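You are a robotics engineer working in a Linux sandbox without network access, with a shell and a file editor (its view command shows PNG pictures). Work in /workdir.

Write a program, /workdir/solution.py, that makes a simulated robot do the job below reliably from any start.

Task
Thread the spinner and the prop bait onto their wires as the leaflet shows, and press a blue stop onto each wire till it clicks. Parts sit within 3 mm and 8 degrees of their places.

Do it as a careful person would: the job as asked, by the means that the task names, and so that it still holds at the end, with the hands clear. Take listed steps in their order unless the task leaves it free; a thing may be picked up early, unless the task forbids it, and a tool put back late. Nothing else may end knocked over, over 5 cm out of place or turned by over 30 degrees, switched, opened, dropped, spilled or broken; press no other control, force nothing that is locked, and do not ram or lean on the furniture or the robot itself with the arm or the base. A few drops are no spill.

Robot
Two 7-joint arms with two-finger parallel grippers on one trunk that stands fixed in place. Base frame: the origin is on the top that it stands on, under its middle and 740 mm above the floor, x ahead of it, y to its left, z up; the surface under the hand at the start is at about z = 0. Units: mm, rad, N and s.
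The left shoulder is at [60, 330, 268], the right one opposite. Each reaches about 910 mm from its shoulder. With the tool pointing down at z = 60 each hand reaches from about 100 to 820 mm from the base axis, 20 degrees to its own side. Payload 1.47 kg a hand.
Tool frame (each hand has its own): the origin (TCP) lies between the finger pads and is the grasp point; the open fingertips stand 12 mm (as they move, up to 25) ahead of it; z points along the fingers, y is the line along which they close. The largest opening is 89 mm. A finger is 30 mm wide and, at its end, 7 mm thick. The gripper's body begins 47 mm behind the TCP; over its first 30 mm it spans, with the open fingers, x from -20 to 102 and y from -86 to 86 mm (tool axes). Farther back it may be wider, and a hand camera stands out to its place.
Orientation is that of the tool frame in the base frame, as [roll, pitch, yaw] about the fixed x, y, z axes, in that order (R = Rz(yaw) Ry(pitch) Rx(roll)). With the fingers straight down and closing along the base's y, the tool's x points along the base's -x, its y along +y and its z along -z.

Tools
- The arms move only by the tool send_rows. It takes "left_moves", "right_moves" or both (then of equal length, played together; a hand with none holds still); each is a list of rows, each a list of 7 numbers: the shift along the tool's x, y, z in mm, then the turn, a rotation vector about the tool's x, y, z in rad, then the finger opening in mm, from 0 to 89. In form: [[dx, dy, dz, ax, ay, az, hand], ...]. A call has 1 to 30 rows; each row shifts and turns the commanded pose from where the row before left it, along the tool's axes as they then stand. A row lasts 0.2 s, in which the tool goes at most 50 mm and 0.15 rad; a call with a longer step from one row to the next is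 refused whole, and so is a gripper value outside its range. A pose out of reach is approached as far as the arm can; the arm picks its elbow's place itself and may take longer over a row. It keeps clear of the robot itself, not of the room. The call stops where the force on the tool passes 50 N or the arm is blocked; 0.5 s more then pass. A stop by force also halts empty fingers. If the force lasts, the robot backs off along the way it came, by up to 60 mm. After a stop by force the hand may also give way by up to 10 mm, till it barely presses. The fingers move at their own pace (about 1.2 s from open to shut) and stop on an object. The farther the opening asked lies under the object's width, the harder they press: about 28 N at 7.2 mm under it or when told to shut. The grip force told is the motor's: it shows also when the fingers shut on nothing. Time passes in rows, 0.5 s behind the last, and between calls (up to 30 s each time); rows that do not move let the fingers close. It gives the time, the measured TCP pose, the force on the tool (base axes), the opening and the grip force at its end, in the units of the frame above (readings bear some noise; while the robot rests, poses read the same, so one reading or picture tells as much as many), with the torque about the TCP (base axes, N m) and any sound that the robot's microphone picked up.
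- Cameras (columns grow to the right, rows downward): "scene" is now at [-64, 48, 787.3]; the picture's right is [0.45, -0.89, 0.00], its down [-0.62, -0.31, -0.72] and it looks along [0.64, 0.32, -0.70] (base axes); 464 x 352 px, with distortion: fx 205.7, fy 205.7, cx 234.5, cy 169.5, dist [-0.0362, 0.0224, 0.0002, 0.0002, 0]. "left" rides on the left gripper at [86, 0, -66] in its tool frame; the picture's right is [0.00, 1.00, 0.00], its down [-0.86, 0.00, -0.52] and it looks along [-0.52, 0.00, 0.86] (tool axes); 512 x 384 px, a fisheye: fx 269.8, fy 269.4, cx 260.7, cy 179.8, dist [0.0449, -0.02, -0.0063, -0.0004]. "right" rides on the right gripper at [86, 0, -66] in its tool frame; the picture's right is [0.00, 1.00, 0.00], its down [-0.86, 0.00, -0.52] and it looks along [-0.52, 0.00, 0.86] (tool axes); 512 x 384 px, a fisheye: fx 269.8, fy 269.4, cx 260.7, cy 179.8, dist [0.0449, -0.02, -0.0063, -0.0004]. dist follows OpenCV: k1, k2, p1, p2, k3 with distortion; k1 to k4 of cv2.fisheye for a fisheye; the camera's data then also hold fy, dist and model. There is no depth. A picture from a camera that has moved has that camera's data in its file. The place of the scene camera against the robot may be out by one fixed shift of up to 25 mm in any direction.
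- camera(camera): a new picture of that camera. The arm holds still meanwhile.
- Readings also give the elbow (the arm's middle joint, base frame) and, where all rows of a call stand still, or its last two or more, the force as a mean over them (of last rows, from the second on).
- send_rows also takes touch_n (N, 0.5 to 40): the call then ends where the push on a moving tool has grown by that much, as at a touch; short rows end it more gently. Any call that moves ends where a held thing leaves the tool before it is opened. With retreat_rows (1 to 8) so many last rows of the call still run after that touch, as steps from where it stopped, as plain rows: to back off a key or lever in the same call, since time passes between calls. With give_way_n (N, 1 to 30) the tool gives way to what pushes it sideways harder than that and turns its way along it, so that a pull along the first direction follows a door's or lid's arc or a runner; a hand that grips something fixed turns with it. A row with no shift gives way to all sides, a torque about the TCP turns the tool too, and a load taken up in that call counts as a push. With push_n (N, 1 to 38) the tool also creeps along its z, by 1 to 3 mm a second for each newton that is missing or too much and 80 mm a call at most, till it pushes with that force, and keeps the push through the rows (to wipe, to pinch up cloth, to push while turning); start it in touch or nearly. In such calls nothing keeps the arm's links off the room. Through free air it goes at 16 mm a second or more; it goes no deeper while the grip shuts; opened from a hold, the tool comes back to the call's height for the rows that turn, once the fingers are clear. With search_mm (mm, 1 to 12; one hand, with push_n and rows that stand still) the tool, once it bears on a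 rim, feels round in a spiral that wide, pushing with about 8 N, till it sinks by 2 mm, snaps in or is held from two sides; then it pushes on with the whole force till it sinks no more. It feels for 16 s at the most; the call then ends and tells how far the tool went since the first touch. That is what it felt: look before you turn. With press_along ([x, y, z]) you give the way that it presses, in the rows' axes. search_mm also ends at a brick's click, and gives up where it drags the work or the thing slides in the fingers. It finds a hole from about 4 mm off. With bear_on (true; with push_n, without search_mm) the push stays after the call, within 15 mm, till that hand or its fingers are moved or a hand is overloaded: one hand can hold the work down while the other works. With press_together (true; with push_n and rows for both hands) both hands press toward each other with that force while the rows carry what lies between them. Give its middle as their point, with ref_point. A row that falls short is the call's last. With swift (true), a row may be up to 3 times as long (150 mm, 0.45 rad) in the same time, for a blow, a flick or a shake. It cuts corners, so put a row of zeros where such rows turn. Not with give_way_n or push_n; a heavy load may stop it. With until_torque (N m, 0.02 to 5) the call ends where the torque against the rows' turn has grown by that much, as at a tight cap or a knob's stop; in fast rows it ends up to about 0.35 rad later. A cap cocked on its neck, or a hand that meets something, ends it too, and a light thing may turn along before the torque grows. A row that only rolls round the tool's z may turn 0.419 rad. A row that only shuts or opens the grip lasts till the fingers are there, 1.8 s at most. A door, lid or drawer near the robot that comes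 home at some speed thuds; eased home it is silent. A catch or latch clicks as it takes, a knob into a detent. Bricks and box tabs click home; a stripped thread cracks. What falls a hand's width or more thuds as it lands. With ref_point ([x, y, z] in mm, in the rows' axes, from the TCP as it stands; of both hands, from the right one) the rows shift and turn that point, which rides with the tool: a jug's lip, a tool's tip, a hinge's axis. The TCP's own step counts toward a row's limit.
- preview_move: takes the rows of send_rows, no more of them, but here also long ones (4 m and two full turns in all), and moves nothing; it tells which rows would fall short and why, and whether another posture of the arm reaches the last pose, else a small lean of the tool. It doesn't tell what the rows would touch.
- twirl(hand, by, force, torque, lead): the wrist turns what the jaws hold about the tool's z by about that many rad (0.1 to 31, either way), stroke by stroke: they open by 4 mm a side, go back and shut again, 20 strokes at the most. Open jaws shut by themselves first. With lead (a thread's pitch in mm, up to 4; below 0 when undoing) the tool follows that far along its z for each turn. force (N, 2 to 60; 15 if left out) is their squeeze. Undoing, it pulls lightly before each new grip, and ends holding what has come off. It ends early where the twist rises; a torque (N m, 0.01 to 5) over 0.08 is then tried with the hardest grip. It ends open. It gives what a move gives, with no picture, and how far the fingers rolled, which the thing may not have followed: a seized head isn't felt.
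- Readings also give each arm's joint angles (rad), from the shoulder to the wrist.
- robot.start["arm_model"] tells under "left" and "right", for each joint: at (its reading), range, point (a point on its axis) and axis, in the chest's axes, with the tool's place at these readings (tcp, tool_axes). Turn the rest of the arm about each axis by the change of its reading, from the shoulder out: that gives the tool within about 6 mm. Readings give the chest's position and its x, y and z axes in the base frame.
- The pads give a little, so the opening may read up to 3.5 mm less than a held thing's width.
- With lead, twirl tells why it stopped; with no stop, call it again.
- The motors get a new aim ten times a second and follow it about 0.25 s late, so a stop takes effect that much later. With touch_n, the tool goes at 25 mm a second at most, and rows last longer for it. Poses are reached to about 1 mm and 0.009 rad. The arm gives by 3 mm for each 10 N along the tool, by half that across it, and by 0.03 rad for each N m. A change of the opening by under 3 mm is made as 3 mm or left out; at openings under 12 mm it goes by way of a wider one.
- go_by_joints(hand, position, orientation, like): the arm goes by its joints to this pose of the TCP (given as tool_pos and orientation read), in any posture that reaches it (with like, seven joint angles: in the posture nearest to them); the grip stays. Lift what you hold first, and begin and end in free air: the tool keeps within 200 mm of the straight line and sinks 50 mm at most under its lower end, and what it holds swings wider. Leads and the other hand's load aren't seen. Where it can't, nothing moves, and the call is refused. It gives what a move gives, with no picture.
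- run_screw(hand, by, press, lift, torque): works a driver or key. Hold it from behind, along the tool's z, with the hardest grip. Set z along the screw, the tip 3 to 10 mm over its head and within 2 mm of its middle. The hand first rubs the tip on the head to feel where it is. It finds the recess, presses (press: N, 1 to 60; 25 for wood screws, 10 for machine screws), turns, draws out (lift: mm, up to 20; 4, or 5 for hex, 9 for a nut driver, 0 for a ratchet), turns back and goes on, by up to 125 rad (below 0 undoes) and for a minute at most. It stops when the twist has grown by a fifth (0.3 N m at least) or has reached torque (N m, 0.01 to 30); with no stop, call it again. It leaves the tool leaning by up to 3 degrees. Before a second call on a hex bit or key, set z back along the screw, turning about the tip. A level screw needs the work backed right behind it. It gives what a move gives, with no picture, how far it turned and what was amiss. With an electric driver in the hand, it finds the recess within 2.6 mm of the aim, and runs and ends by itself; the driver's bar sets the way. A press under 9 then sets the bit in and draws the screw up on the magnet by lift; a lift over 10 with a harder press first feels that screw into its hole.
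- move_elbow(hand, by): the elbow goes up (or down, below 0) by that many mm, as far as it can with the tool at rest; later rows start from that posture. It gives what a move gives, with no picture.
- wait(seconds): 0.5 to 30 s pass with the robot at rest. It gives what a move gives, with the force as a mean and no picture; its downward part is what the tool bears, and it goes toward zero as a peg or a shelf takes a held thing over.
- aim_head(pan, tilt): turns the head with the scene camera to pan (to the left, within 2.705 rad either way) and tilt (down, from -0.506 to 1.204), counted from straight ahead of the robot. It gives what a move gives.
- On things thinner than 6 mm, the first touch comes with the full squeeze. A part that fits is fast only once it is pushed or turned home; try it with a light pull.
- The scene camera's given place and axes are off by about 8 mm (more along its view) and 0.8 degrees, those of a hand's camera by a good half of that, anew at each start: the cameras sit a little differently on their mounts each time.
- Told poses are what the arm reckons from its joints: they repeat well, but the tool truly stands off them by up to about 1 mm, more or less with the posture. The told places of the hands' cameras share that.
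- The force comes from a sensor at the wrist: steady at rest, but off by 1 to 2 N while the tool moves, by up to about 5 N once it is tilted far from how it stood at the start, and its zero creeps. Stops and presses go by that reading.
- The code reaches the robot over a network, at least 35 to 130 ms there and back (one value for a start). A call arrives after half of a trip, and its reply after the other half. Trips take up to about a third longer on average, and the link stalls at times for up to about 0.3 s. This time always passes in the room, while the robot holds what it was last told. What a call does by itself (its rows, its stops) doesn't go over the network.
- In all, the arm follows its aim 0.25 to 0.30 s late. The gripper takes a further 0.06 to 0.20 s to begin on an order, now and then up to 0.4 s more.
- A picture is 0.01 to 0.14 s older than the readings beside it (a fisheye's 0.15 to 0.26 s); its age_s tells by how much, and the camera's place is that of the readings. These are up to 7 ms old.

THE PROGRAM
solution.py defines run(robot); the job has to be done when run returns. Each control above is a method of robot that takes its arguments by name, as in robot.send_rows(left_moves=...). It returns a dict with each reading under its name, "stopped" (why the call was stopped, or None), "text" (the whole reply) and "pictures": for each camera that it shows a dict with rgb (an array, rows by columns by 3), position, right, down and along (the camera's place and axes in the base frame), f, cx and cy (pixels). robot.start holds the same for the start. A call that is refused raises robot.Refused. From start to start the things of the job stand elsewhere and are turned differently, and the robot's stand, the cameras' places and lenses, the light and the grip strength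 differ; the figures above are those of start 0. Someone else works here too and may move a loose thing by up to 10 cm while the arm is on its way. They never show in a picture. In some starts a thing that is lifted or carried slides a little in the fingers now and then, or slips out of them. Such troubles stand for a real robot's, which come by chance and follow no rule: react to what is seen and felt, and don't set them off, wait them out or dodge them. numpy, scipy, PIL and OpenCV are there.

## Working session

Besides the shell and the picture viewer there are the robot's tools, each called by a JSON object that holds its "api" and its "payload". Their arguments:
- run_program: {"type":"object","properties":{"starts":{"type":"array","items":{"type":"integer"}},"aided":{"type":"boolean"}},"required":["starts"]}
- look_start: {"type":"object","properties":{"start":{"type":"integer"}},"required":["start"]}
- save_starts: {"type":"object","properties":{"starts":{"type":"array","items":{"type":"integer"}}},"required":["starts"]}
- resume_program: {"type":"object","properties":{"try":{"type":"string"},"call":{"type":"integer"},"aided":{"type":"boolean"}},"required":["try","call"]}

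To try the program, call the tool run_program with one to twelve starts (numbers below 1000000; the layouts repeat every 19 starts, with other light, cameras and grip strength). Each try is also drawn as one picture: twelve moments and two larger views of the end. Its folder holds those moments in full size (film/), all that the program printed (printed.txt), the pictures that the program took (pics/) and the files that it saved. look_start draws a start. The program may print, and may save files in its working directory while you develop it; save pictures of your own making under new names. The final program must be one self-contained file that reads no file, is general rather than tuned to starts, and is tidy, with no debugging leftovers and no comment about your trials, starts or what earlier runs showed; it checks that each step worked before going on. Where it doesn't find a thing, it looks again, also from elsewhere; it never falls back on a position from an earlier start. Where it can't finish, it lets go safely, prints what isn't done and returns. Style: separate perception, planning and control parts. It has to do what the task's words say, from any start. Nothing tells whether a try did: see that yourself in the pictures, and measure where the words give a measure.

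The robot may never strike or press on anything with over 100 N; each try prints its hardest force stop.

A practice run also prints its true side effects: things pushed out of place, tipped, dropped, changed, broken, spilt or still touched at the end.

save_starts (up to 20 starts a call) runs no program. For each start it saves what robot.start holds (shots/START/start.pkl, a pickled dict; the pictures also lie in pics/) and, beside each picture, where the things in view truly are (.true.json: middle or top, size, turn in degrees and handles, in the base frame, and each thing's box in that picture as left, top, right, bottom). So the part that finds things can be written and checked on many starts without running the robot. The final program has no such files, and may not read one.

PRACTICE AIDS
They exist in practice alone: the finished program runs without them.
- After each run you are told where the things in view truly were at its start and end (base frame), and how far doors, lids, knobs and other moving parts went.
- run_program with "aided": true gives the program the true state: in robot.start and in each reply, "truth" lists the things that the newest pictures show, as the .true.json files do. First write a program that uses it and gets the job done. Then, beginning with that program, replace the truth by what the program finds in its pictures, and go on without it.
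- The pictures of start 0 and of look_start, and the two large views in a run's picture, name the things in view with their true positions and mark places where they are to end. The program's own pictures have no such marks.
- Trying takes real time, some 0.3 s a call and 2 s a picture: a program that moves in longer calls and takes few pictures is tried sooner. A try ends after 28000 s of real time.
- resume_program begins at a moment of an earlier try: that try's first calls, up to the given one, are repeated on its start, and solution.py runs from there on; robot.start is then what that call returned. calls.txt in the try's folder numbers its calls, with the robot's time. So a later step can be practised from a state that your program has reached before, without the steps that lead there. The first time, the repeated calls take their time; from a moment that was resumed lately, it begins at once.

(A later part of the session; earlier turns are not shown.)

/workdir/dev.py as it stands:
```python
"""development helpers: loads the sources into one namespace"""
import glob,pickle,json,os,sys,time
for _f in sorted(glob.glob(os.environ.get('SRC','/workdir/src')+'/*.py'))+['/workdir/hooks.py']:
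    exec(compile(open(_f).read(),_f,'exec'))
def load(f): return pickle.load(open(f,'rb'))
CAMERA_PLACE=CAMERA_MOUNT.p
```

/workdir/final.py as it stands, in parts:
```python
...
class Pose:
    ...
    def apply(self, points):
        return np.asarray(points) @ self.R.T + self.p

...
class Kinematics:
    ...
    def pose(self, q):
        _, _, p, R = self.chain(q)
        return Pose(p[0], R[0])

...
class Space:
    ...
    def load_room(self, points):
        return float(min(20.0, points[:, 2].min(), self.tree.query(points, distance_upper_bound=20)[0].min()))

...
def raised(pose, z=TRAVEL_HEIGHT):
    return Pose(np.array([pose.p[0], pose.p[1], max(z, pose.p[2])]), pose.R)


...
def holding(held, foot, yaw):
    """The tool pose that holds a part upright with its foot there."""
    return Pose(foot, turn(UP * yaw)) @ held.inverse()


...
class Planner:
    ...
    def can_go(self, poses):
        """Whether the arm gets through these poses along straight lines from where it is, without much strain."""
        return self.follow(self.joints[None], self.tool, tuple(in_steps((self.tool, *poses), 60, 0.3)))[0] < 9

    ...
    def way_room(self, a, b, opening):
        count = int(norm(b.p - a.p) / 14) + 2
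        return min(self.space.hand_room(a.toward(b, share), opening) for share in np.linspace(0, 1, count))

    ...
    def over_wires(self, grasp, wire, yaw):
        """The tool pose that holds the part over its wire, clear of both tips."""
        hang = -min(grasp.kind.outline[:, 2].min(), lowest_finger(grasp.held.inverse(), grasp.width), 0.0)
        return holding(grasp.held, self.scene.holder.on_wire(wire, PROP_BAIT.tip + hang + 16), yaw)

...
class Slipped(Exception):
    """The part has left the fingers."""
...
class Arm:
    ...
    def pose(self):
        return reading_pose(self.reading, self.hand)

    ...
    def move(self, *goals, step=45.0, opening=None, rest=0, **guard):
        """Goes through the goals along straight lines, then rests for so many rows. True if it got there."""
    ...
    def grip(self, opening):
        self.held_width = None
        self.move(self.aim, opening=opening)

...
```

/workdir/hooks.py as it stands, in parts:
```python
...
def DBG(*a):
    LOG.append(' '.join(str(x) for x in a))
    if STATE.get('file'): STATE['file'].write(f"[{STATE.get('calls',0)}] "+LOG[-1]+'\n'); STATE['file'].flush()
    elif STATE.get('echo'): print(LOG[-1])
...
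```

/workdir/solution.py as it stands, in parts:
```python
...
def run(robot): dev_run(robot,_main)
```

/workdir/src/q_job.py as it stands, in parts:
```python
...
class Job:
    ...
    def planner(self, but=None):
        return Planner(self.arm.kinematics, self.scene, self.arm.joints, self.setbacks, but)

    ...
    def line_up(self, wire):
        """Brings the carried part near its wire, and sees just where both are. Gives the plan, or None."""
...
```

```bash
cd /workdir && cat src/l_space.py src/p_arm.py; grep -n "Slip\|MISSED\|=====\|look for" runs/040_start59/dbg.txt | head -30; ls runs | tail -14
```

```text
def segment_distance(points, a, b):
    """Distances (n, m) of m points from n segments."""
    ab = (b - a)[:, None]
    ap = points[None] - a[:, None]
    along = np.clip((ap * ab).sum(-1) / np.maximum((ab * ab).sum(-1), 1e-9), 0, 1)
    return np.linalg.norm(ap - along[..., None] * ab, axis=-1)


class Space:
    """What stands on the bench, as points on its surfaces, and the room that is left for the arm."""

    PALM_MARGIN = 4.0

    def __init__(self, kinematics, scene, but):
        self.kinematics, self.wall_room = kinematics, scene.wall_room
        self.points = points = scene.obstacles(but)
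        self.tree = cKDTree(points)
        self.coarse = self._thinned(points, 5.0)
        self.tall = self._thinned(points[points[:, 2] > 45], 12.0)

    @staticmethod
    def _thinned(points, cell):
        points = points[np.argsort(-points[:, 2])]
        return points[np.unique(np.floor(points / cell), axis=0, return_index=True)[1]]

    def finger_room(self, tool, opening):
        near = self.points[self.tree.query_ball_point(tool.apply([0, 0, -10]), 45 + opening / 2 + 20)]
        if not len(near):
            return 20.0
        return float(min(20.0, box_distance(tool.local(near), finger_boxes(opening)).min()))

    def palm_room(self, tool, opening):
        boxes = np.concatenate([PALM_BOXES, finger_boxes(opening)[[3, 7]]])
        corners = tool.apply(box_corners(boxes).reshape(-1, 3))
        room = min(corners[:, 2].min(), self.wall_room(np.vstack([corners, tool.apply([0, 0, 40])])).min())
        local = tool.local(self.coarse)
        near = local[(np.abs(local - [25, 0, -110]) < [110, 110, 105]).all(1)]
        if len(near):
            room = min(room, box_distance(near, boxes).min())
        return float(min(20.0, room - self.PALM_MARGIN))

    def hand_room(self, tool, opening):
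        return min(self.finger_room(tool, opening), self.palm_room(tool, opening))

    def load_room(self, points):
        return float(min(20.0, points[:, 2].min(), self.tree.query(points, distance_upper_bound=20)[0].min()))

    def arm_room(self, q):
        """For each posture, how far the links from the shoulder to the flange stay from everything."""
        points, axes, p, R = self.kinematics.chain(q)
        shoulder, elbow, wrist = points[:, 1], points[:, 3], points[:, 5]
        back, side = axes[:, 4], axes[:, 5]
        forearm, fork = wrist + 320 * back, wrist + 160 * back
        bow, housing = wrist + 70 * back + 52 * side, wrist + 54 * side
        head, flange = p - 250 * R[:, :, 2], p - 195 * R[:, :, 2]
        links = [(shoulder, elbow, 75), (elbow, forearm, 62), (forearm, fork, 48), (fork, wrist, 43), (fork, bow, 43),
                 (bow, housing, 43), (wrist - 16 * side, housing, 45), (wrist, head, 46), (wrist, flange, 42),
                 (head, flange, 43)]
        room = np.full(len(p), np.inf)
        for a, b, radius in links:
            to_bench_or_wall = np.min([a[:, 2] - 20, b[:, 2] - 20, self.wall_room(a), self.wall_room(b)], 0)
            room = np.minimum(room, to_bench_or_wall - radius)
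            if len(self.tall) and min(a[:, 2].min(), b[:, 2].min()) < self.tall[:, 2].max() + radius + 40:
                room = np.minimum(room, segment_distance(self.tall, a, b).min(1) - radius)
        return np.minimum(room, 40.0)


# ======================================================================================
# Control
# ======================================================================================

class Slipped(Exception):
    """The part has left the fingers."""


class Unfinished(Exception):
    """A step that cannot be done."""


def reading_pose(reading, hand):
    return Pose(np.array(reading[hand + "_tool_pos"], float),
                Rotation.from_euler("xyz", reading[hand + "_orientation"]).as_matrix())


class Arm:
    """One arm with its gripper and camera. It keeps track of the commanded pose, on which all rows build."""

    def __init__(self, robot, hand):
        self.robot, self.hand, self.reading = robot, hand, robot.start
        chest = Pose(np.array(self.reading["chest position"]), np.array(self.reading["chest axes"]).T)
        self.kinematics = Kinematics(self.reading["arm_model"][hand], chest)
        self.eye = Eye()
        self.aim = self.pose
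        self.asked_opening = min(89.0, self.opening)
        self.held_width = None
        self.clicked = False

    @property
    def pose(self):
        return reading_pose(self.reading, self.hand)

    @property
    def joints(self):
        return np.array(self.reading[self.hand + "_joint angles"])

    @property
    def force(self):
        return np.array(self.reading[self.hand + "_force"])

    @property
    def opening(self):
        return float(self.reading[self.hand + "_opening"])

    def _note(self, reading):
        self.reading = reading
        self.clicked |= any(word in str(reading.get("heard")) for word in ("click", "snap"))
        DBG('heard', reading["heard"]) if reading.get("heard") else 0
        if self.held_width and (self.opening < min(self.held_width - 4.5, 7.0)
                                or "left the tool" in str(reading["stopped"])):
            DBG('SLIPPED', self.opening, self.pose.p, reading["stopped"])
            self.held_width, self.aim = None, self.pose
            raise Slipped("the part slipped out of the fingers")

    def move(self, *goals, step=45.0, opening=None, rest=0, **guard):
        """Goes through the goals along straight lines, then rests for so many rows. True if it got there."""
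        if opening is not None:
            self.asked_opening = float(np.clip(opening, 0, 89))
        rows, last = [], self.aim
        for pose in in_steps((self.aim, *goals), step, 0.13):
            change, last = last.inverse() @ pose, pose
            rows.append([float(x) for x in (*change.p, *rotvec_of(change.R), self.asked_opening)])
        rows += [[0.0] * 6 + [self.asked_opening]] * rest
        for first in range(0, len(rows), 30):
            self._note(self.robot.send_rows(**{self.hand + "_moves": rows[first:first + 30]}, **guard))
            if self.reading["stopped"] or "out of reach" in self.reading["text"]:
                DBG('STOPPED', self.reading["stopped"]) if not guard else 0
                self.aim = self.pose
                return False
        distance, angle = self.pose.gap(last)
        gave_way = "give_way_n" in guard or (distance > 6 and norm(self.force) < 3)
        self.aim = Pose(self.pose.p, last.R) if gave_way else last
        DBG('short', round(distance, 1), round(angle, 2)) if (distance > 3 or angle > 0.04) else 0
        return distance < (7 if "give_way_n" in guard else 5) and angle < 0.04

    def shift(self, by, **how):
        return self.move(self.aim.shifted(by), **how)

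    def place(self, goal, step=10.0):
        """Moves, and then makes up for what the fingertips fall short."""
        self.move(goal, step=step, rest=2)
        for _ in range(2):
            pose = self.pose
            miss = goal.apply(PAD_POINT) - pose.apply(PAD_POINT)
            if (norm(miss) < 0.55 and goal.gap(pose)[1] < 0.012) or norm(miss) > 6:
                break
            self.move(goal @ pose.inverse() @ self.aim, rest=2)
        return self.pose.gap(goal)[0] < 2

    def grip(self, opening):
        self.held_width = None
        self.move(self.aim, opening=opening)

    def hold(self, least, most):
        """Shuts the fingers. True if they stop on something of such a width; from then on its loss is noticed."""
        self.grip(0)
        if least < self.opening < most:
            self.held_width = self.opening
        return self.held_width is not None

    def swing(self, goal, posture):
        """Goes by the joints. True if it got there."""
        try:
            self._note(self.robot.go_by_joints(
                hand=self.hand, position=[float(x) for x in goal.p], like=[float(x) for x in posture],
                orientation=roll_pitch_yaw(goal.R)))
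        except self.robot.Refused:
            DBG('refused', goal.p, posture, self.joints)
            return False
        distance, angle = self.pose.gap(goal)
        self.aim = self.pose if self.reading["stopped"] else goal
        DBG('swing off', distance, angle, posture, self.joints) if distance > 4 or np.abs(posture - self.joints).max() > 0.4 else 0
        return distance < 8 and angle < 0.06

    def look(self):
        """A view from where the arm rests."""
        picture = self.robot.camera(camera=self.hand)["pictures"][self.hand]
        view = View(picture, self.pose, self.opening, self.eye)
        DBG_VIEW(view)
        return view
29:[30] ===== propeller prop bait 35.3
58:[66] ===== skirt spinner 122.9
88:[112] ===== white bead prop bait 203.9
125:[171] look for white bead [(array([624.2, 349.1,  10.4]), array([ 0., -0.,  1.]))]
153:[203] ===== bullet weight spinner 334.9
181:[239] ===== striped body prop bait 392.6
209:[272] ===== red bead spinner 448.4
237:[308] ===== red bead prop bait 503.7
267:[347] ===== spinner blade spinner 563.1
294:[403] look for spinner blade [(array([770.4, 509.5,  17.5]), array([-0.3,  0.3,  0.9]))]
346:[494] ===== head prop bait 793.2
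394:[564] ===== white bead spinner 890.7
405:[603] look for white bead [(array([602.9, 315.6,  21.4]), array([ 0.8,  0.7, -0.1]))]
416:[646] look for white bead [(array([632.7, 365.3,   9.2]), array([0., 0., 1.]))]
425:[689] look for white bead []
430:[709] look for white bead [(array([591.5, 247.4,  11.2]), array([ 0., -0.,  1.]))]
440:[746] look for white bead []
445:[766] look for white bead [(array([1109.1,  333.3,    7. ]), array([0., 0., 1.]))]
039_start50
039_start51
040_start52
040_start53
040_start54
040_start55
040_start56
040_start57
040_start58
040_start59
040_start60
040_start61
040_start62
040_start63
```

```bash
cd /workdir && cat > tmp/PLATE <<'E'
def _main(robot):
    import random
    rng=random.Random()
    job=Job(robot); thread0=job.thread; state={'due':True}
    def thread(wire):
        if job.carried.kind is WHITE_BEAD and state['due'] and job.carried.threads:
            state['due']=False
            plan=job.line_up(wire)
            if plan:
                arm,g,h=job.arm,job.carried,job.scene.holder; pl=job.planner()
                over=pl.over_wires(g,wire,plan.yaw); arm.move(over,step=20); pl=job.planner(); best=[]
                for _ in range(60):
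                    loc=np.array([rng.uniform(-82,82),rng.uniform(-32,32),0.]); 
                    for z in (15,18,24,32,45):
                        tool=holding(g.held,h.pose.apply(loc+z*UP),plan.yaw)
                        if pl.way_room(tool,raised(tool,over.p[2]),g.opening)>2 and pl.space.load_room((tool@g.held).apply(g.kind.outline))>0.5 and pl.can_go((raised(tool,over.p[2]),tool)):
                            best.append((z,loc,tool)); break
                    if len(best)>=3: break
                if best:
                    z,loc,tool=min(best,key=lambda b:b[0]); print('drop at',loc.round(),z); DBG('PLATE DROP',loc,z)
                    arm.move(raised(tool,over.p[2]),step=20); arm.move(tool,step=8,touch_n=4); arm.grip(g.opening); arm.move(raised(tool,over.p[2]),step=12)
                    raise Slipped('practice')
                print('no place')
        return thread0(wire)
    job.thread=thread
    first=job.first_survey
    def f():
        first(); job.steps_left=job.steps_left[:3]
    job.first_survey=f
    job.run()
E
cp tmp/PLATE tmp/EXP; python - <<'E'
exec(open('/workdir/dev.py').read())
print([(k.name,w.name) for k,w in STEPS])
E
```

```text
[('propeller', 'prop bait'), ('skirt', 'spinner'), ('white bead', 'prop bait'), ('bullet weight', 'spinner'), ('striped body', 'prop bait'), ('red bead', 'spinner'), ('red bead', 'prop bait'), ('spinner blade', 'spinner'), ('head', 'prop bait'), ('white bead', 'spinner'), ('propeller', 'prop bait'), ('stop', 'spinner'), ('stop', 'prop bait')]
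```

{"api": "run_program", "payload": {"starts": [0,3,5,8,10,13,16,18], "aided": true}}

```text
start 0: the program ran to its end; ended at 472 s after 287 calls; force stops 0; side effects: none; picture: runs/041_start0/film.png
truly, at the start (base frame, mm): wire holder middle [643.0, 297.0, 88.0], turned -134.0 degrees; lure skirt middle [578.0, 341.0, 21.0], turned -118.0 degrees; bullet weight middle [759.0, 444.0, 26.0], turned -159.0 degrees; red bead middle [488.0, 302.0, 7.0], turned -147.0 degrees; spinner blade middle [731.0, 573.0, 11.0], turned -137.0 degrees; white bead middle [484.0, 129.0, 19.0], turned -80.0 degrees; lure propeller middle [456.0, 230.0, 26.0], turned -137.0 degrees; white bead middle [570.0, 539.0, 7.0], turned -122.0 degrees; striped lure body middle [467.0, 356.0, 24.0], turned -154.0 degrees; red bead middle [499.0, 500.0, 7.0], turned 39.0 degrees; lure head middle [841.0, 439.0, 13.0], turned 175.0 degrees; lure propeller middle [499.0, 184.0, 26.0], turned -137.0 degrees; wire stop middle [578.0, 404.0, 7.0], turned -1.0 degrees; wire stop middle [313.0, 327.0, 7.0], turned 168.0 degrees; blue t-shirt middle [241.0, 24.0, 30.0], its own corners (two of the hem, then the upper outer ends) [[345.0, 79.0, 3.0], [204.0, 67.0, 2.0], [205.0, 47.0, 14.0], [321.0, -2.0, 1.0]], the middle of its top edge [176.0, -1.0, 5.0], 19% lying open; lure parts board middle [478.0, 206.0, 14.0], turned -137.0 degrees
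truly, at the end (base frame, mm): wire holder middle [643.0, 297.0, 88.0], turned -134.0 degrees; lure skirt middle [678.0, 333.0, 61.0], turned -147.0 degrees; bullet weight middle [759.0, 444.0, 26.0], turned -159.0 degrees; red bead middle [488.0, 302.0, 7.0], turned -147.0 degrees; spinner blade middle [731.0, 573.0, 11.0], turned -137.0 degrees; white bead middle [609.0, 260.0, 59.0], turned -81.0 degrees; lure propeller middle [456.0, 230.0, 26.0], turned -137.0 degrees; white bead middle [719.0, 265.0, 7.0], turned 2.0 degrees; striped lure body middle [467.0, 356.0, 24.0], turned -154.0 degrees; red bead middle [499.0, 500.0, 7.0], turned 39.0 degrees; lure head middle [841.0, 439.0, 13.0], turned 175.0 degrees; lure propeller middle [609.0, 260.0, 46.0], turned -134.0 degrees; wire stop middle [578.0, 404.0, 7.0], turned -1.0 degrees; wire stop middle [313.0, 327.0, 7.0], turned 168.0 degrees; lure parts board middle [478.0, 206.0, 14.0], turned -137.0 degrees; leaflet middle [777.0, 163.0, 133.0], turned -135.0 degrees
drop at [69. 32.  0.] 45
Both lures are threaded, and both stops clicked.

start 3: the program ran to its end; ended at 573 s after 360 calls; force stops 0; side effects: none; picture: runs/041_start3/film.png
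truly, at the start (base frame, mm): wire holder middle [568.0, 380.0, 88.0], turned 171.0 degrees; lure skirt middle [694.0, 271.0, 21.0], turned -8.0 degrees; bullet weight middle [892.0, 425.0, 14.0], turned 169.0 degrees; red bead middle [689.0, 325.0, 7.0], turned 15.0 degrees; spinner blade middle [807.0, 401.0, 16.0], turned -27.0 degrees; white bead middle [648.0, 215.0, 7.0], turned 39.0 degrees; lure propeller middle [371.0, 269.0, 26.0], turned -122.0 degrees; white bead middle [716.0, 353.0, 7.0], turned 9.0 degrees; striped lure body middle [338.0, 286.0, 36.0], turned 142.0 degrees; red bead middle [610.0, 580.0, 7.0], turned 158.0 degrees; lure head middle [838.0, 521.0, 13.0], turned 152.0 degrees; lure propeller middle [425.0, 236.0, 26.0], turned -122.0 degrees; wire stop middle [620.0, 661.0, 7.0], turned -17.0 degrees; wire stop middle [612.0, 227.0, 7.0], turned 93.0 degrees; blue t-shirt middle [241.0, 24.0, 30.0], its own corners (two of the hem, then the upper outer ends) [[345.0, 79.0, 3.0], [204.0, 67.0, 2.0], [205.0, 47.0, 14.0], [321.0, -2.0, 1.0]], the middle of its top edge [176.0, -1.0, 5.0], 19% lying open; lure parts board middle [399.0, 252.0, 14.0], turned -122.0 degrees
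truly, at the end (base frame, mm): wire holder middle [568.0, 380.0, 88.0], turned 171.0 degrees; lure skirt middle [618.0, 372.0, 61.0], turned -41.0 degrees; bullet weight middle [892.0, 425.0, 14.0], turned 169.0 degrees; red bead middle [689.0, 325.0, 7.0], turned 15.0 degrees; spinner blade middle [807.0, 401.0, 16.0], turned -27.0 degrees; white bead middle [521.0, 525.0, 7.0], turned 88.0 degrees; lure propeller middle [371.0, 269.0, 26.0], turned -122.0 degrees; white bead middle [519.0, 387.0, 59.0], turned -25.0 degrees; striped lure body middle [338.0, 286.0, 36.0], turned 142.0 degrees; red bead middle [610.0, 580.0, 7.0], turned 158.0 degrees; lure head middle [838.0, 521.0, 13.0], turned 152.0 degrees; lure propeller middle [519.0, 387.0, 46.0], turned 150.0 degrees; wire stop middle [620.0, 661.0, 7.0], turned -17.0 degrees; wire stop middle [612.0, 227.0, 7.0], turned 93.0 degrees; lure parts board middle [399.0, 252.0, 14.0], turned -122.0 degrees; leaflet middle [777.0, 163.0, 133.0], turned -135.0 degrees
drop at [ 75. -13.   0.] 45
Both lures are threaded, and both stops clicked.

start 5: the program ran to its end; ended at 905 s after 574 calls; force stops 0; side effects: none; picture: runs/041_start5/film.png
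truly, at the start (base frame, mm): wire holder middle [590.0, 292.0, 88.0], turned -32.0 degrees; lure skirt middle [569.0, 438.0, 21.0], turned -130.0 degrees; bullet weight middle [541.0, 517.0, 14.0], turned 86.0 degrees; red bead middle [322.0, 199.0, 7.0], turned 114.0 degrees; spinner blade middle [750.0, 478.0, 18.0], turned -80.0 degrees; white bead middle [460.0, 334.0, 7.0], turned -92.0 degrees; lure propeller middle [415.0, 250.0, 26.0], turned -135.0 degrees; white bead middle [712.0, 300.0, 7.0], turned -74.0 degrees; striped lure body middle [470.0, 383.0, 24.0], turned 38.0 degrees; red bead middle [736.0, 432.0, 24.0], turned -62.0 degrees; lure head middle [844.0, 425.0, 13.0], turned 56.0 degrees; lure propeller middle [460.0, 205.0, 26.0], turned -135.0 degrees; wire stop middle [638.0, 628.0, 19.0], turned -116.0 degrees; wire stop middle [476.0, 73.0, 7.0], turned -7.0 degrees; lure parts board middle [438.0, 226.0, 14.0], turned -135.0 degrees; blue t-shirt middle [241.0, 24.0, 30.0], its own corners (two of the hem, then the upper outer ends) [[345.0, 79.0, 3.0], [204.0, 67.0, 2.0], [205.0, 47.0, 14.0], [321.0, -2.0, 1.0]], the middle of its top edge [176.0, -1.0, 5.0], 19% lying open
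truly, at the end (base frame, mm): wire holder middle [591.0, 292.0, 88.0], turned -32.0 degrees; lure skirt middle [548.0, 318.0, 61.0], turned -116.0 degrees; bullet weight middle [541.0, 517.0, 14.0], turned 86.0 degrees; red bead middle [322.0, 199.0, 7.0], turned 114.0 degrees; spinner blade middle [750.0, 478.0, 18.0], turned -80.0 degrees; white bead middle [633.0, 266.0, 59.0], turned -27.0 degrees; lure propeller middle [415.0, 250.0, 26.0], turned -135.0 degrees; white bead middle [744.0, 281.0, 7.0], turned -137.0 degrees; striped lure body middle [470.0, 383.0, 24.0], turned 38.0 degrees; red bead middle [736.0, 432.0, 24.0], turned -62.0 degrees; lure head middle [844.0, 425.0, 13.0], turned 56.0 degrees; lure propeller middle [633.0, 266.0, 46.0], turned 145.0 degrees; wire stop middle [638.0, 628.0, 19.0], turned -116.0 degrees; wire stop middle [476.0, 73.0, 7.0], turned -7.0 degrees; leaflet middle [777.0, 163.0, 133.0], turned -135.0 degrees; lure parts board middle [438.0, 226.0, 14.0], turned -135.0 degrees
drop at [ -1. -29.   0.] 15
Both lures are threaded, and both stops clicked.

start 8: the program ran to its end; ended at 492 s after 320 calls; force stops 0; side effects: none; picture: runs/041_start8/film.png
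truly, at the start (base frame, mm): wire holder middle [580.0, 369.0, 88.0], turned -135.0 degrees; lure skirt middle [551.0, 541.0, 21.0], turned -172.0 degrees; bullet weight middle [545.0, 448.0, 14.0], turned -77.0 degrees; red bead middle [477.0, 404.0, 7.0], turned -156.0 degrees; spinner blade middle [504.0, 453.0, 6.0], turned -39.0 degrees; white bead middle [587.0, 192.0, 7.0], turned -1.0 degrees; lure propeller middle [421.0, 222.0, 26.0], turned -133.0 degrees; white bead middle [687.0, 443.0, 19.0], turned -21.0 degrees; striped lure body middle [620.0, 275.0, 24.0], turned 164.0 degrees; red bead middle [674.0, 269.0, 7.0], turned 31.0 degrees; lure head middle [693.0, 662.0, 13.0], turned 163.0 degrees; lure propeller middle [467.0, 179.0, 26.0], turned -133.0 degrees; wire stop middle [680.0, 314.0, 7.0], turned 43.0 degrees; wire stop middle [367.0, 151.0, 7.0], turned -122.0 degrees; blue t-shirt middle [241.0, 24.0, 30.0], its own corners (two of the hem, then the upper outer ends) [[345.0, 79.0, 3.0], [204.0, 67.0, 2.0], [205.0, 47.0, 14.0], [321.0, -2.0, 1.0]], the middle of its top edge [176.0, -1.0, 5.0], 19% lying open; lure parts board middle [445.0, 199.0, 14.0], turned -133.0 degrees
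truly, at the end (base frame, mm): wire holder middle [580.0, 369.0, 88.0], turned -135.0 degrees; lure skirt middle [616.0, 404.0, 61.0], turned 156.0 degrees; bullet weight middle [545.0, 448.0, 14.0], turned -77.0 degrees; red bead middle [477.0, 404.0, 7.0], turned -156.0 degrees; spinner blade middle [504.0, 453.0, 6.0], turned -39.0 degrees; white bead middle [460.0, 348.0, 7.0], turned -92.0 degrees; lure propeller middle [421.0, 221.0, 26.0], turned -133.0 degrees; white bead middle [545.0, 334.0, 59.0], turned 24.0 degrees; striped lure body middle [620.0, 275.0, 24.0], turned 164.0 degrees; red bead middle [674.0, 269.0, 7.0], turned 31.0 degrees; lure head middle [693.0, 662.0, 13.0], turned 163.0 degrees; lure propeller middle [545.0, 334.0, 46.0], turned -124.0 degrees; wire stop middle [680.0, 314.0, 7.0], turned 43.0 degrees; wire stop middle [367.0, 151.0, 7.0], turned -122.0 degrees; lure parts board middle [445.0, 199.0, 14.0], turned -133.0 degrees; leaflet middle [752.0, 158.0, 133.0], turned -135.0 degrees
drop at [70. -2.  0.] 45
Both lures are threaded, and both stops clicked.

start 10: the program ran to its end; ended at 845 s after 505 calls; force stops 0; side effects: none; picture: runs/041_start10/film.png
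truly, at the start (base frame, mm): wire holder middle [632.0, 328.0, 88.0], turned -133.0 degrees; lure skirt middle [805.0, 376.0, 21.0], turned -56.0 degrees; bullet weight middle [521.0, 414.0, 14.0], turned -116.0 degrees; red bead middle [426.0, 437.0, 7.0], turned 173.0 degrees; spinner blade middle [672.0, 555.0, 18.0], turned -45.0 degrees; white bead middle [538.0, 358.0, 7.0], turned -121.0 degrees; lure propeller middle [419.0, 219.0, 26.0], turned -133.0 degrees; white bead middle [492.0, 487.0, 7.0], turned -152.0 degrees; striped lure body middle [600.0, 187.0, 24.0], turned 26.0 degrees; red bead middle [465.0, 388.0, 7.0], turned 157.0 degrees; lure head middle [564.0, 452.0, 13.0], turned -131.0 degrees; lure propeller middle [465.0, 175.0, 26.0], turned -133.0 degrees; wire stop middle [610.0, 493.0, 7.0], turned 11.0 degrees; wire stop middle [447.0, 328.0, 7.0], turned 166.0 degrees; blue t-shirt middle [241.0, 24.0, 30.0], its own corners (two of the hem, then the upper outer ends) [[345.0, 79.0, 3.0], [204.0, 67.0, 2.0], [205.0, 47.0, 14.0], [321.0, -2.0, 1.0]], the middle of its top edge [176.0, -1.0, 5.0], 19% lying open; lure parts board middle [443.0, 196.0, 14.0], turned -133.0 degrees
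truly, at the end (base frame, mm): wire holder middle [632.0, 328.0, 88.0], turned -133.0 degrees; lure skirt middle [666.0, 365.0, 61.0], turned -53.0 degrees; bullet weight middle [521.0, 414.0, 14.0], turned -116.0 degrees; red bead middle [426.0, 437.0, 7.0], turned 173.0 degrees; spinner blade middle [672.0, 555.0, 18.0], turned -45.0 degrees; white bead middle [598.0, 292.0, 59.0], turned -97.0 degrees; lure propeller middle [419.0, 219.0, 26.0], turned -133.0 degrees; white bead middle [535.0, 488.0, 7.0], turned -141.0 degrees; striped lure body middle [600.0, 187.0, 24.0], turned 26.0 degrees; red bead middle [465.0, 388.0, 7.0], turned 157.0 degrees; lure head middle [564.0, 452.0, 13.0], turned -131.0 degrees; lure propeller middle [598.0, 292.0, 46.0], turned -132.0 degrees; wire stop middle [610.0, 493.0, 7.0], turned 11.0 degrees; wire stop middle [447.0, 328.0, 7.0], turned 166.0 degrees; lure parts board middle [443.0, 196.0, 14.0], turned -133.0 degrees; leaflet middle [777.0, 163.0, 133.0], turned -135.0 degrees
drop at [  0. -30.   0.] 15
Both lures are threaded, and both stops clicked.

start 13: the program ran to its end; ended at 586 s after 366 calls; force stops 0; side effects: none; picture: runs/041_start13/film.png
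truly, at the start (base frame, mm): wire holder middle [618.0, 332.0, 88.0], turned -146.0 degrees; lure skirt middle [585.0, 483.0, 21.0], turned -93.0 degrees; bullet weight middle [629.0, 614.0, 14.0], turned 135.0 degrees; red bead middle [515.0, 72.0, 7.0], turned 33.0 degrees; spinner blade middle [530.0, 529.0, 6.0], turned 85.0 degrees; white bead middle [501.0, 361.0, 7.0], turned 47.0 degrees; lure propeller middle [390.0, 254.0, 26.0], turned -125.0 degrees; white bead middle [671.0, 232.0, 7.0], turned 66.0 degrees; striped lure body middle [369.0, 337.0, 36.0], turned 54.0 degrees; red bead middle [438.0, 408.0, 7.0], turned 64.0 degrees; lure head middle [837.0, 415.0, 13.0], turned 47.0 degrees; lure propeller middle [441.0, 219.0, 26.0], turned -125.0 degrees; wire stop middle [537.0, 373.0, 7.0], turned 155.0 degrees; wire stop middle [413.0, 308.0, 19.0], turned 169.0 degrees; blue t-shirt middle [241.0, 24.0, 30.0], its own corners (two of the hem, then the upper outer ends) [[345.0, 79.0, 3.0], [204.0, 67.0, 2.0], [205.0, 47.0, 14.0], [321.0, -2.0, 1.0]], the middle of its top edge [176.0, -1.0, 5.0], 19% lying open; lure parts board middle [417.0, 236.0, 14.0], turned -125.0 degrees
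truly, at the end (base frame, mm): wire holder middle [618.0, 331.0, 88.0], turned -146.0 degrees; lure skirt middle [659.0, 360.0, 61.0], turned -116.0 degrees; bullet weight middle [629.0, 614.0, 14.0], turned 135.0 degrees; red bead middle [515.0, 72.0, 7.0], turned 33.0 degrees; spinner blade middle [530.0, 529.0, 6.0], turned 85.0 degrees; white bead middle [577.0, 304.0, 59.0], turned 84.0 degrees; lure propeller middle [390.0, 254.0, 26.0], turned -125.0 degrees; white bead middle [549.0, 429.0, 7.0], turned 104.0 degrees; striped lure body middle [369.0, 337.0, 36.0], turned 54.0 degrees; red bead middle [438.0, 408.0, 7.0], turned 64.0 degrees; lure head middle [837.0, 415.0, 13.0], turned 47.0 degrees; lure propeller middle [577.0, 304.0, 46.0], turned -146.0 degrees; wire stop middle [537.0, 373.0, 7.0], turned 155.0 degrees; wire stop middle [413.0, 308.0, 19.0], turned 169.0 degrees; lure parts board middle [417.0, 236.0, 14.0], turned -125.0 degrees; leaflet middle [777.0, 163.0, 133.0], turned -135.0 degrees
drop at [53. 31.  0.] 45
Both lures are threaded, and both stops clicked.

start 16: the program ran to its end; ended at 881 s after 547 calls; force stops 0; side effects: none; picture: runs/041_start16/film.png
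truly, at the start (base frame, mm): wire holder middle [602.0, 399.0, 88.0], turned 125.0 degrees; lure skirt middle [750.0, 648.0, 21.0], turned 109.0 degrees; bullet weight middle [707.0, 619.0, 14.0], turned 135.0 degrees; red bead middle [469.0, 486.0, 7.0], turned -36.0 degrees; spinner blade middle [588.0, 615.0, 6.0], turned 33.0 degrees; white bead middle [313.0, 201.0, 7.0], turned -125.0 degrees; lure propeller middle [406.0, 270.0, 26.0], turned -144.0 degrees; striped lure body middle [618.0, 192.0, 24.0], turned -158.0 degrees; red bead middle [496.0, 469.0, 7.0], turned 110.0 degrees; lure head middle [760.0, 582.0, 13.0], turned -62.0 degrees; lure propeller middle [443.0, 219.0, 26.0], turned -144.0 degrees; wire stop middle [346.0, 392.0, 7.0], turned -45.0 degrees; blue t-shirt middle [241.0, 24.0, 30.0], its own corners (two of the hem, then the upper outer ends) [[345.0, 79.0, 3.0], [204.0, 67.0, 2.0], [205.0, 47.0, 14.0], [321.0, -2.0, 1.0]], the middle of its top edge [176.0, -1.0, 5.0], 19% lying open; lure parts board middle [426.0, 243.0, 14.0], turned -144.0 degrees; lure parts board middle [714.0, 502.0, 21.0], turned -135.0 degrees
truly, at the end (base frame, mm): wire holder middle [602.0, 399.0, 88.0], turned 125.0 degrees; lure skirt middle [630.0, 358.0, 61.0], turned 114.0 degrees; bullet weight middle [707.0, 619.0, 14.0], turned 135.0 degrees; red bead middle [469.0, 486.0, 7.0], turned -36.0 degrees; spinner blade middle [588.0, 615.0, 6.0], turned 33.0 degrees; white bead middle [267.0, 251.0, 7.0], turned -124.0 degrees; lure propeller middle [406.0, 270.0, 26.0], turned -144.0 degrees; white bead middle [573.0, 440.0, 59.0], turned 31.0 degrees; striped lure body middle [618.0, 192.0, 24.0], turned -158.0 degrees; red bead middle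 [496.0, 469.0, 7.0], turned 110.0 degrees; lure head middle [760.0, 582.0, 13.0], turned -62.0 degrees; lure propeller middle [574.0, 440.0, 46.0], turned 125.0 degrees; wire stop middle [740.0, 311.0, 7.0], turned -162.0 degrees; wire stop middle [346.0, 392.0, 7.0], turned -45.0 degrees; lure parts board middle [426.0, 243.0, 14.0], turned -144.0 degrees; lure parts board middle [714.0, 502.0, 21.0], turned -135.0 degrees
drop at [31. 31.  0.] 32
Both lures are threaded, and both stops clicked.

start 18: the program ran to its end; ended at 678 s after 423 calls; force stops 0; side effects: none; picture: runs/041_start18/film.png
truly, at the start (base frame, mm): wire holder middle [642.0, 316.0, 88.0], turned -135.0 degrees; lure skirt middle [887.0, 501.0, 21.0], turned -23.0 degrees; bullet weight middle [410.0, 467.0, 14.0], turned 126.0 degrees; red bead middle [426.0, 106.0, 7.0], turned -67.0 degrees; spinner blade middle [638.0, 505.0, 11.0], turned 79.0 degrees; white bead middle [480.0, 247.0, 19.0], turned 14.0 degrees; lure propeller middle [434.0, 247.0, 26.0], turned -130.0 degrees; white bead middle [654.0, 670.0, 7.0], turned 114.0 degrees; striped lure body middle [595.0, 414.0, 24.0], turned -63.0 degrees; red bead middle [762.0, 503.0, 19.0], turned 163.0 degrees; lure head middle [524.0, 404.0, 13.0], turned -106.0 degrees; lure propeller middle [482.0, 206.0, 26.0], turned -130.0 degrees; wire stop middle [549.0, 530.0, 7.0], turned -143.0 degrees; wire stop middle [357.0, 266.0, 19.0], turned -6.0 degrees; lure parts board middle [459.0, 225.0, 14.0], turned -130.0 degrees; leaflet middle [753.0, 158.0, 133.0], turned -134.0 degrees
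truly, at the end (base frame, mm): wire holder middle [642.0, 316.0, 88.0], turned -135.0 degrees; lure skirt middle [678.0, 352.0, 61.0], turned -49.0 degrees; bullet weight middle [410.0, 467.0, 14.0], turned 126.0 degrees; red bead middle [426.0, 106.0, 7.0], turned -67.0 degrees; spinner blade middle [638.0, 505.0, 11.0], turned 79.0 degrees; white bead middle [606.0, 281.0, 59.0], turned 177.0 degrees; lure propeller middle [434.0, 247.0, 26.0], turned -130.0 degrees; white bead middle [654.0, 670.0, 7.0], turned 114.0 degrees; striped lure body middle [595.0, 414.0, 24.0], turned -63.0 degrees; red bead middle [762.0, 503.0, 19.0], turned 163.0 degrees; lure head middle [524.0, 404.0, 13.0], turned -106.0 degrees; lure propeller middle [607.0, 281.0, 46.0], turned -137.0 degrees; wire stop middle [549.0, 530.0, 7.0], turned -143.0 degrees; wire stop middle [357.0, 266.0, 19.0], turned -6.0 degrees; leaflet middle [753.0, 158.0, 133.0], turned -134.0 degrees; lure parts board middle [459.0, 225.0, 14.0], turned -130.0 degrees
drop at [ 77. -30.   0.] 32
Both lures are threaded, and both stops clicked.
```

```bash
cd /workdir && for s in 0 3 5 8 10 13 16 18; do echo "--- $s"; sed -n '/PLATE DROP/,$p' runs/041_start$s/dbg.txt | grep -v "view \|support\|holder \[\|feel\|load\|drift\|in hand\|settled" | cut -c1-170 | head -24; done; grep -n "askew" runs/041_start{3,8}/dbg.txt
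```

```text
--- 0
[127] PLATE DROP [68.5 31.8  0. ] 45
[156] look for white bead []
[180] [('white bead', [484.0, 129.0, 19.0], 1.0)]
[200] [('white bead', [484.0, 130.0, 19.0], 1.0)]
[220] [('white bead', [483.0, 130.0, 19.0], 1.0)]
[220] suspect [718.4 264.8   7. ] 0.7711914777755737
[248] again white bead [718.8 264.5   7.4] [ 0.1 -1.  -0. ] 1.0 5
[248] grasp [483.5 129.6  19. ] az -40 lean 46 Lt 46 pad [-11.3   0.   21.2] z 7  op 28.2 [-0.6 -1.   0.8  2.7  1.5  1.  -1.4]
[259] again white bead [483.6 129.6  19.4] [0. 0. 1.] 1.1 2
[265] closed 14.5 [ 0.9 -0.4  0.6]
[268] thread plan -39 135 59.882352941176464 [-0.2 -0.1  0.   2.3  1.   0.7 -1.6]
[268] low way [array([478. , 133.9,  76.8]), array([502. , 217. ,  70.4]), array([517.3, 269.7,  66.4]), array([517.3, 269.7, 222.4])]
[276] enter True [  0.1   0.1 -13.7] [ 0.  -0.5 -0.4]
[280] seated 9.5 [ 0.1 -0.3 -0.4]
[286] on wire white bead -134
[286] shows 80 1.0 0.73
[287] real time 745
--- 3
[133] PLATE DROP [ 74.9 -12.8   0. ] 45
[157] look for white bead []
[180] [('white bead', [715.0, 354.0, 7.0], 1.0)]
[200] [('white bead', [715.0, 354.0, 7.0], 1.0)]
[220] [('white bead', [715.0, 354.0, 7.0], 1.0)]
[220] suspect [495.8 401.2  21. ] 0.6037321411558145
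[259] round [496.1 403.7  21. ] 0.83
[259] no grasp [496.1 403.7  21. ] [0. 0. 1.]
[298] round [496.1 403.7  21. ] 0.83
[298] grasp [496.1 403.7  21. ] az -50 lean 48 Lt 48 pad [-11.2   0.   21.2] z 7 SHIFT op 28.999622474849616 [-0.5 -0.2 -0.3  2.3  0.8  1.3 -2. ]
[307] round [496.1 403.7  21. ] 0.83
[311] closed 14.8 [ 0.1  0.1 -0.3]
[314] low way down [array([466.8, 439.8,  77.7]), array([511.4, 524.7,  65.2]), array([511.4, 524.7,  49.2])]
[317] set down [520.3 524.7   6.7] [ 0. -0.  1.]
[319] grasp [715.3 353.7   7. ] az 62 lean 46 Lt 46 pad [-11.3   0.   21.2] z 7  op 28.2 [ 0.2  0.4  0.1  1.6 -0.9  1.2  1.8]
[330] again white bead [715.3 352.8   8.2] [-0.  0.  1.] 1.01 2
[336] closed 13.3 [-0.4  0.1 -0.6]
[339] thread plan 39 165 63.823529411764696 [ 0.3 -0.8 -0.2  2.8 -1.   0.8  1.4]
[339] low way [array([711.9, 347.2,  65.4]), array([577.6, 310.6,  65.3]), array([524.5, 296.2,  65.2]), array([524.5, 296.2, 221.2])]
[349] enter True [  0.3   0.4 -14.7] [-0.4  0.4 -0.4]
[353] seated 15.9 [-0.1  0.3 -0.3]
[359] on wire white bead 171
[359] shows 80 1.0 0.84
[360] real time 824
--- 5
[314] PLATE DROP [ -0.7 -28.7   0. ] 15
[337] look for white bead []
[360] [('white bead', [742.0, 282.0, 7.0], 0.0)]
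[380] [('white bead', [741.0, 282.0, 7.0], 1.0)]
[400] [('white bead', [742.0, 282.0, 7.0], -0.0)]
[400] suspect [571.4 265.   21. ] 0.7163799999999999
[436] round [573.4 268.2  21. ] 0.74
[436] no grasp [573.4 268.2  21. ] [0. 0. 1.]
[471] round [575.1 268.6  21. ] 0.79
[471] grasp [575.1 268.6  21. ] az -22 lean 0 Lt 0 pad [-4.   0.  19.7] z 7 SHIFT op 28.847057786333306 [ 0.1  0.1  0.1  1.8 -0.   1.2 -0.2]
[478] round [573.1 265.4  21. ] 0.81
[482] closed 12.8 [-0.2 -0.2 -0.4]
[485] low way down None
[491] set down [546.4 447.8   7.9] [0. 0. 1.]
[493] no grasp [546.4 447.8   7.9] [0. 0. 1.]
[533] again white bead [544.9 448.4   7.7] [-0. -0.  1.] 0.94 6
[533] grasp [544.9 448.4   7. ] az 14 lean 46 Lt 46 pad [-11.3   0.   21.2] z 7  op 28.2 [-0.2 -0.5  0.   2.8 -0.   0.1  0. ]
[541] again white bead [544.8 448.1   7.6] [-0.1 -0.   1. ] 0.95 8
[545] closed 13.2 [0.4 0.4 0.4]
[548] thread plan 27 45 63.823529411764696 [-0.   0.   0.6  2.1  2.1 -0.8 -1.4]
[548] low way None
[559] enter True [ -0.2  -0.1 -14.1] [-0.2  0.4  0.3]
[563]   stopped at 157.9 [-1.1  0.3  0. ]
[567] seated 14.8 [-0.4 -0.3  0.5]
--- 8
[122] PLATE DROP [70.2 -1.9  0. ] 45
[145] on wire white bead -135
[145] shows 142 1.0 -0.1
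[159] on wire white bead -135
[159] shows 142 1.0 -0.04
[180] look for white bead []
[203] [('white bead', [685.0, 444.0, 19.0], 1.0)]
[223] [('white bead', [685.0, 444.0, 19.0], 1.0)]
[243] [('white bead', [685.0, 444.0, 19.0], 1.0)]
[243] suspect [459.2 349.1   7. ] 0.8489245176315308
[280] again white bead [459.3 348.9   7.9] [-0. -0.  1.] 0.93 6
[280] grasp [685.5 444.2  19. ] az -65 lean 46 Lt 46 pad [-11.3   0.   21.2] z 7  op 28.2 [-0.6  0.5  0.   1.4  0.8  1.4 -1.9]
[290] again white bead [685.5 443.8  17.9] [0. 0. 1.] 1.08 2
[296] closed 14.4 [ 0.3  0.3 -0.4]
[299] thread plan -35 165 63.823529411764696 [-0.5 -0.3  0.1  2.4  1.   0.9 -1.7]
[299] low way [array([682.5, 450.5,  77. ]), array([597.5, 462. ,  69.9]), array([543.2, 469.3,  65.4]), array([543.2, 469.3, 221.4])]
[309] enter True [  0.3   0.  -14.3] [ 0.6 -0.7  0. ]
[313] seated 14.4 [ 0.6 -0.3  0.1]
[319] on wire white bead -135
[319] shows 80 1.0 0.75
[320] real time 769
--- 10
[252] PLATE DROP [  0.4 -29.7   0. ] 15
[271] look for white bead []
[293] [('white bead', [582.0, 390.0, 7.0], 1.0)]
[313] [('white bead', [582.0, 390.0, 7.0], 1.0)]
[333] [('white bead', [582.0, 390.0, 7.0], 1.0)]
[333] suspect [608.5 348.2  21. ] 0.7163799999999999
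[367] round [609.4 347.3  21. ] 0.79
[367] no grasp [609.4 347.3  21. ] [0. 0. 1.]
[404] round [610.2 348.2  21. ] 0.8
[404] grasp [610.2 348.2  21. ] az -28 lean 24 Lt 24 pad [-10.    0.   21.4] z 7 SHIFT op 28.99184492530322 [-0.1 -0.1 -0.1  2.2  0.3  0.8 -0.9]
[414] round [608.5 348.2  21. ] 0.81
[418] closed 14.7 [ 0.2  0.5 -0. ]
[421] low way down [array([609.1, 347.8, 105.5]), array([535.2, 487.4, 105.5]), array([535.2, 487.4,  50.5])]
[424] set down [534.7 487.9   7.2] [-0. -0.  1.]
[426] no grasp [581.8 390.4   7. ] [-0. -0.  1.]
[468] again white bead [581.9 390.1   8.2] [-0.  0.  1.] 0.98 6
[468] grasp [581.9 390.1   7. ] az 7 lean 46 Lt 46 pad [-11.3   0.   21.2] z 7  op 28.2 [-0.1 -0.4 -0.   2.7  0.   0.  -0. ]
[477] again white bead [581.8 389.9   8.1] [-0.  0.  1.] 0.98 8
[481] closed 13.1 [0.4 0.2 0.3]
[484] thread plan 24 150 59.882352941176464 [-0.1 -0.1  0.6  2.2  2.2 -0.7 -1.6]
[484] low way [array([574.8, 388.9,  66.1]), array([558.3, 362.5,  66.1]), array([529.2, 315.8,  66.1]), array([529.2, 315.8, 222.1])]
[494] enter True [ -0.3   0.1 -14.5] [-0.1 -0.4  0.1]
[498] seated 12.0 [ 0.3 -0.5  0.6]
[504] on wire white bead -133
--- 13
[118] PLATE DROP [53.3 31.3  0. ] 45
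[138] on wire white bead -146
[138] shows 141 1.0 -0.06
[148] on wire white bead -146
[148] shows 143 1.0 -0.02
[165] look for white bead []
[188] [('white bead', [501.0, 361.0, 7.0], 1.0)]
[208] [('white bead', [501.0, 361.0, 7.0], 1.0)]
[228] [('white bead', [501.0, 361.0, 7.0], 1.0)]
[228] suspect [613.5 283.5  21. ] 0.7163799999999999
[264] round [614.5 284.3  21. ] 0.66
[264] round [557.7 278.8  21. ] 0.31
[264] again white bead [613.8 284.9  22.1] [ 0. -0.  1.] 0.76 6
[264] no grasp [613.8 284.9  21. ] [ 0. -0.  1.]
[302] round [614.5 284.3  21. ] 0.65
[302] round [543.4 317.5  21. ] 0.3
[302] again white bead [613.4 284.4  21.5] [ 0. -0.  1.] 0.78 6
[302] grasp [613.4 284.4  21. ] az 70 lean 46 Lt 46 pad [-11.3   0.   21.2] z 7  op 28.2 [ 0.5  0.3  0.   1.7 -0.8  1.4  2. ]
[311] round [614.5 284.3  21. ] 0.74
[315] closed 14.3 [-0.4 -0.5  0.2]
[318] low way down None
[324] set down [550.1 429.4   7.6] [0. 0. 1.]
[326] grasp [501.3 360.9   7. ] az 4 lean 46 Lt 46 pad [-11.3   0.   21.2] z 7  op 28.2 [ 0.5 -1.  -0.7  2.9 -1.2  0.5  0.8]
[333] again white bead [502.2 362.9   8.9] [-0.  0.  1.] 1.07 2
--- 16
[130] PLATE DROP [31.5 30.7  0. ] 32
[153] look for white bead []
[177] [('white bead', [313.0, 202.0, 7.0], 1.0)]
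[197] [('white bead', [313.0, 202.0, 7.0], 1.0)]
[217] [('white bead', [313.0, 202.0, 7.0], 1.0)]
[217] suspect [556.9 406.6  21. ] 0.7021425848878983
[261] round [557.6 405.6  21. ] 0.77
[261] no grasp [557.6 405.6  21. ] [0. 0. 1.]
[306] round [557.6 405.6  21. ] 0.83
[306] grasp [557.6 405.6  21. ] az 39 lean 12 Lt 12 pad [-4.   0.  21.9] z 7 SHIFT op 28.829307025923427 [ 0.  -0.  -0.1  2.  -0.1  1.   0.6]
[315] round [557.6 405.6  21. ] 0.83
[319] closed 12.8 [-0.3 -0.2  0.5]
[322] low way down [array([557.6, 405.1, 133.7]), array([444.9, 440.8, 133.7]), array([444.9, 440.8,  48.7])]
[325] set down [444.9 440.5   7.9] [-0.  0.  1.]
[327] grasp [313.2 202.5   7. ] az -57 lean 46 Lt 46 pad [-11.3   0.   21.2] z 7  op 28.2 [ 1.3 -1.  -0.8  2.5  2.7 -0.8  2.9]
[341] again white bead [310.7 200.3  -0.7] [0. 0. 1.] 0.4 2
[341] again white bead [313.7 202.2  11.3] [0. 0. 1.] 0.39 2
[341] look for white bead []
[364] look for white bead []
[388] [('white bead', [266.0, 251.0, 7.0], 1.0)]
[408] [('white bead', [267.0, 252.0, 7.0], 1.0)]
[428] [('white bead', [444.0, 441.0, 7.0], 1.0)]
[428] suspect [267.8 250.8  11.8] 0.8588330149650574
[446] REFUSED go_by_joints it found no way there; nothing moved
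--- 18
[170] PLATE DROP [ 77.2 -30.2   0. ] 32
[200] look for white bead []
[223] [('white bead', [653.0, 670.0, 7.0], 0.0)]
[243] [('white bead', [595.0, 262.0, 21.0], 1.0)]
[263] [('white bead', [653.0, 670.0, 7.0], 1.0)]
[263] suspect [595.6 263.4  21. ] 0.6183485388755798
[302] round [673.4 331.6  21. ] 0.24
[302] round [579.4 300.5  21. ] 0.22
[302] again white bead [601.7 272.   13.5] [-0.  0.  1.] 0.0 6
[302] again white bead [598.7 268.8  13. ] [ 0.4 -0.7 -0.5] 0.0 6
[302] suspect [575.5 348.3  15.8] 0.719835102558136
[345] again white bead [576.2 349.4   8.5] [0.5 0.9 0.2] 0.96 6
[345] no grasp [576.2 349.4   7.5] [0.5 0.9 0.2]
[386] again white bead [576.  349.4   8.6] [ 0.7  0.8 -0. ] 0.97 6
[386] grasp [576.  349.4   7.4] az 49 lean -32 Lt 58 pad [11.9  0.  21.8] z 7  op 28.2 [-0.2  0.4 -0.1  1.4  0.3  1.8  0.6]
[395] again white bead [575.9 349.4   8.7] [0.5 0.9 0.1] 0.92 8
[399] closed 14.8 [-0.1 -0.1 -0.7]
[402] thread plan 29 -105 63.823529411764696 [ 0.2 -0.4  0.1  2.6 -1.   0.6  1.5]
[402] low way [array([578.1, 353.9,  71.3]), array([578.1, 353.9,  71.3]), array([536.1, 328.7,  63.6]), array([536.1, 328.7, 219.6])]
[412] enter True [  1.   -0.1 -14.1] [0.1 0.1 0.5]
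[416] seated 17.1 [-2.7  1.1  1.2]
[422] on wire white bead -135
[422] shows 88 1.0 0.75
[423] short 3.2 0.01
runs/041_start3/dbg.txt:57:[71] askew 1.6
runs/041_start8/dbg.txt:57:[66] askew -0.3
```

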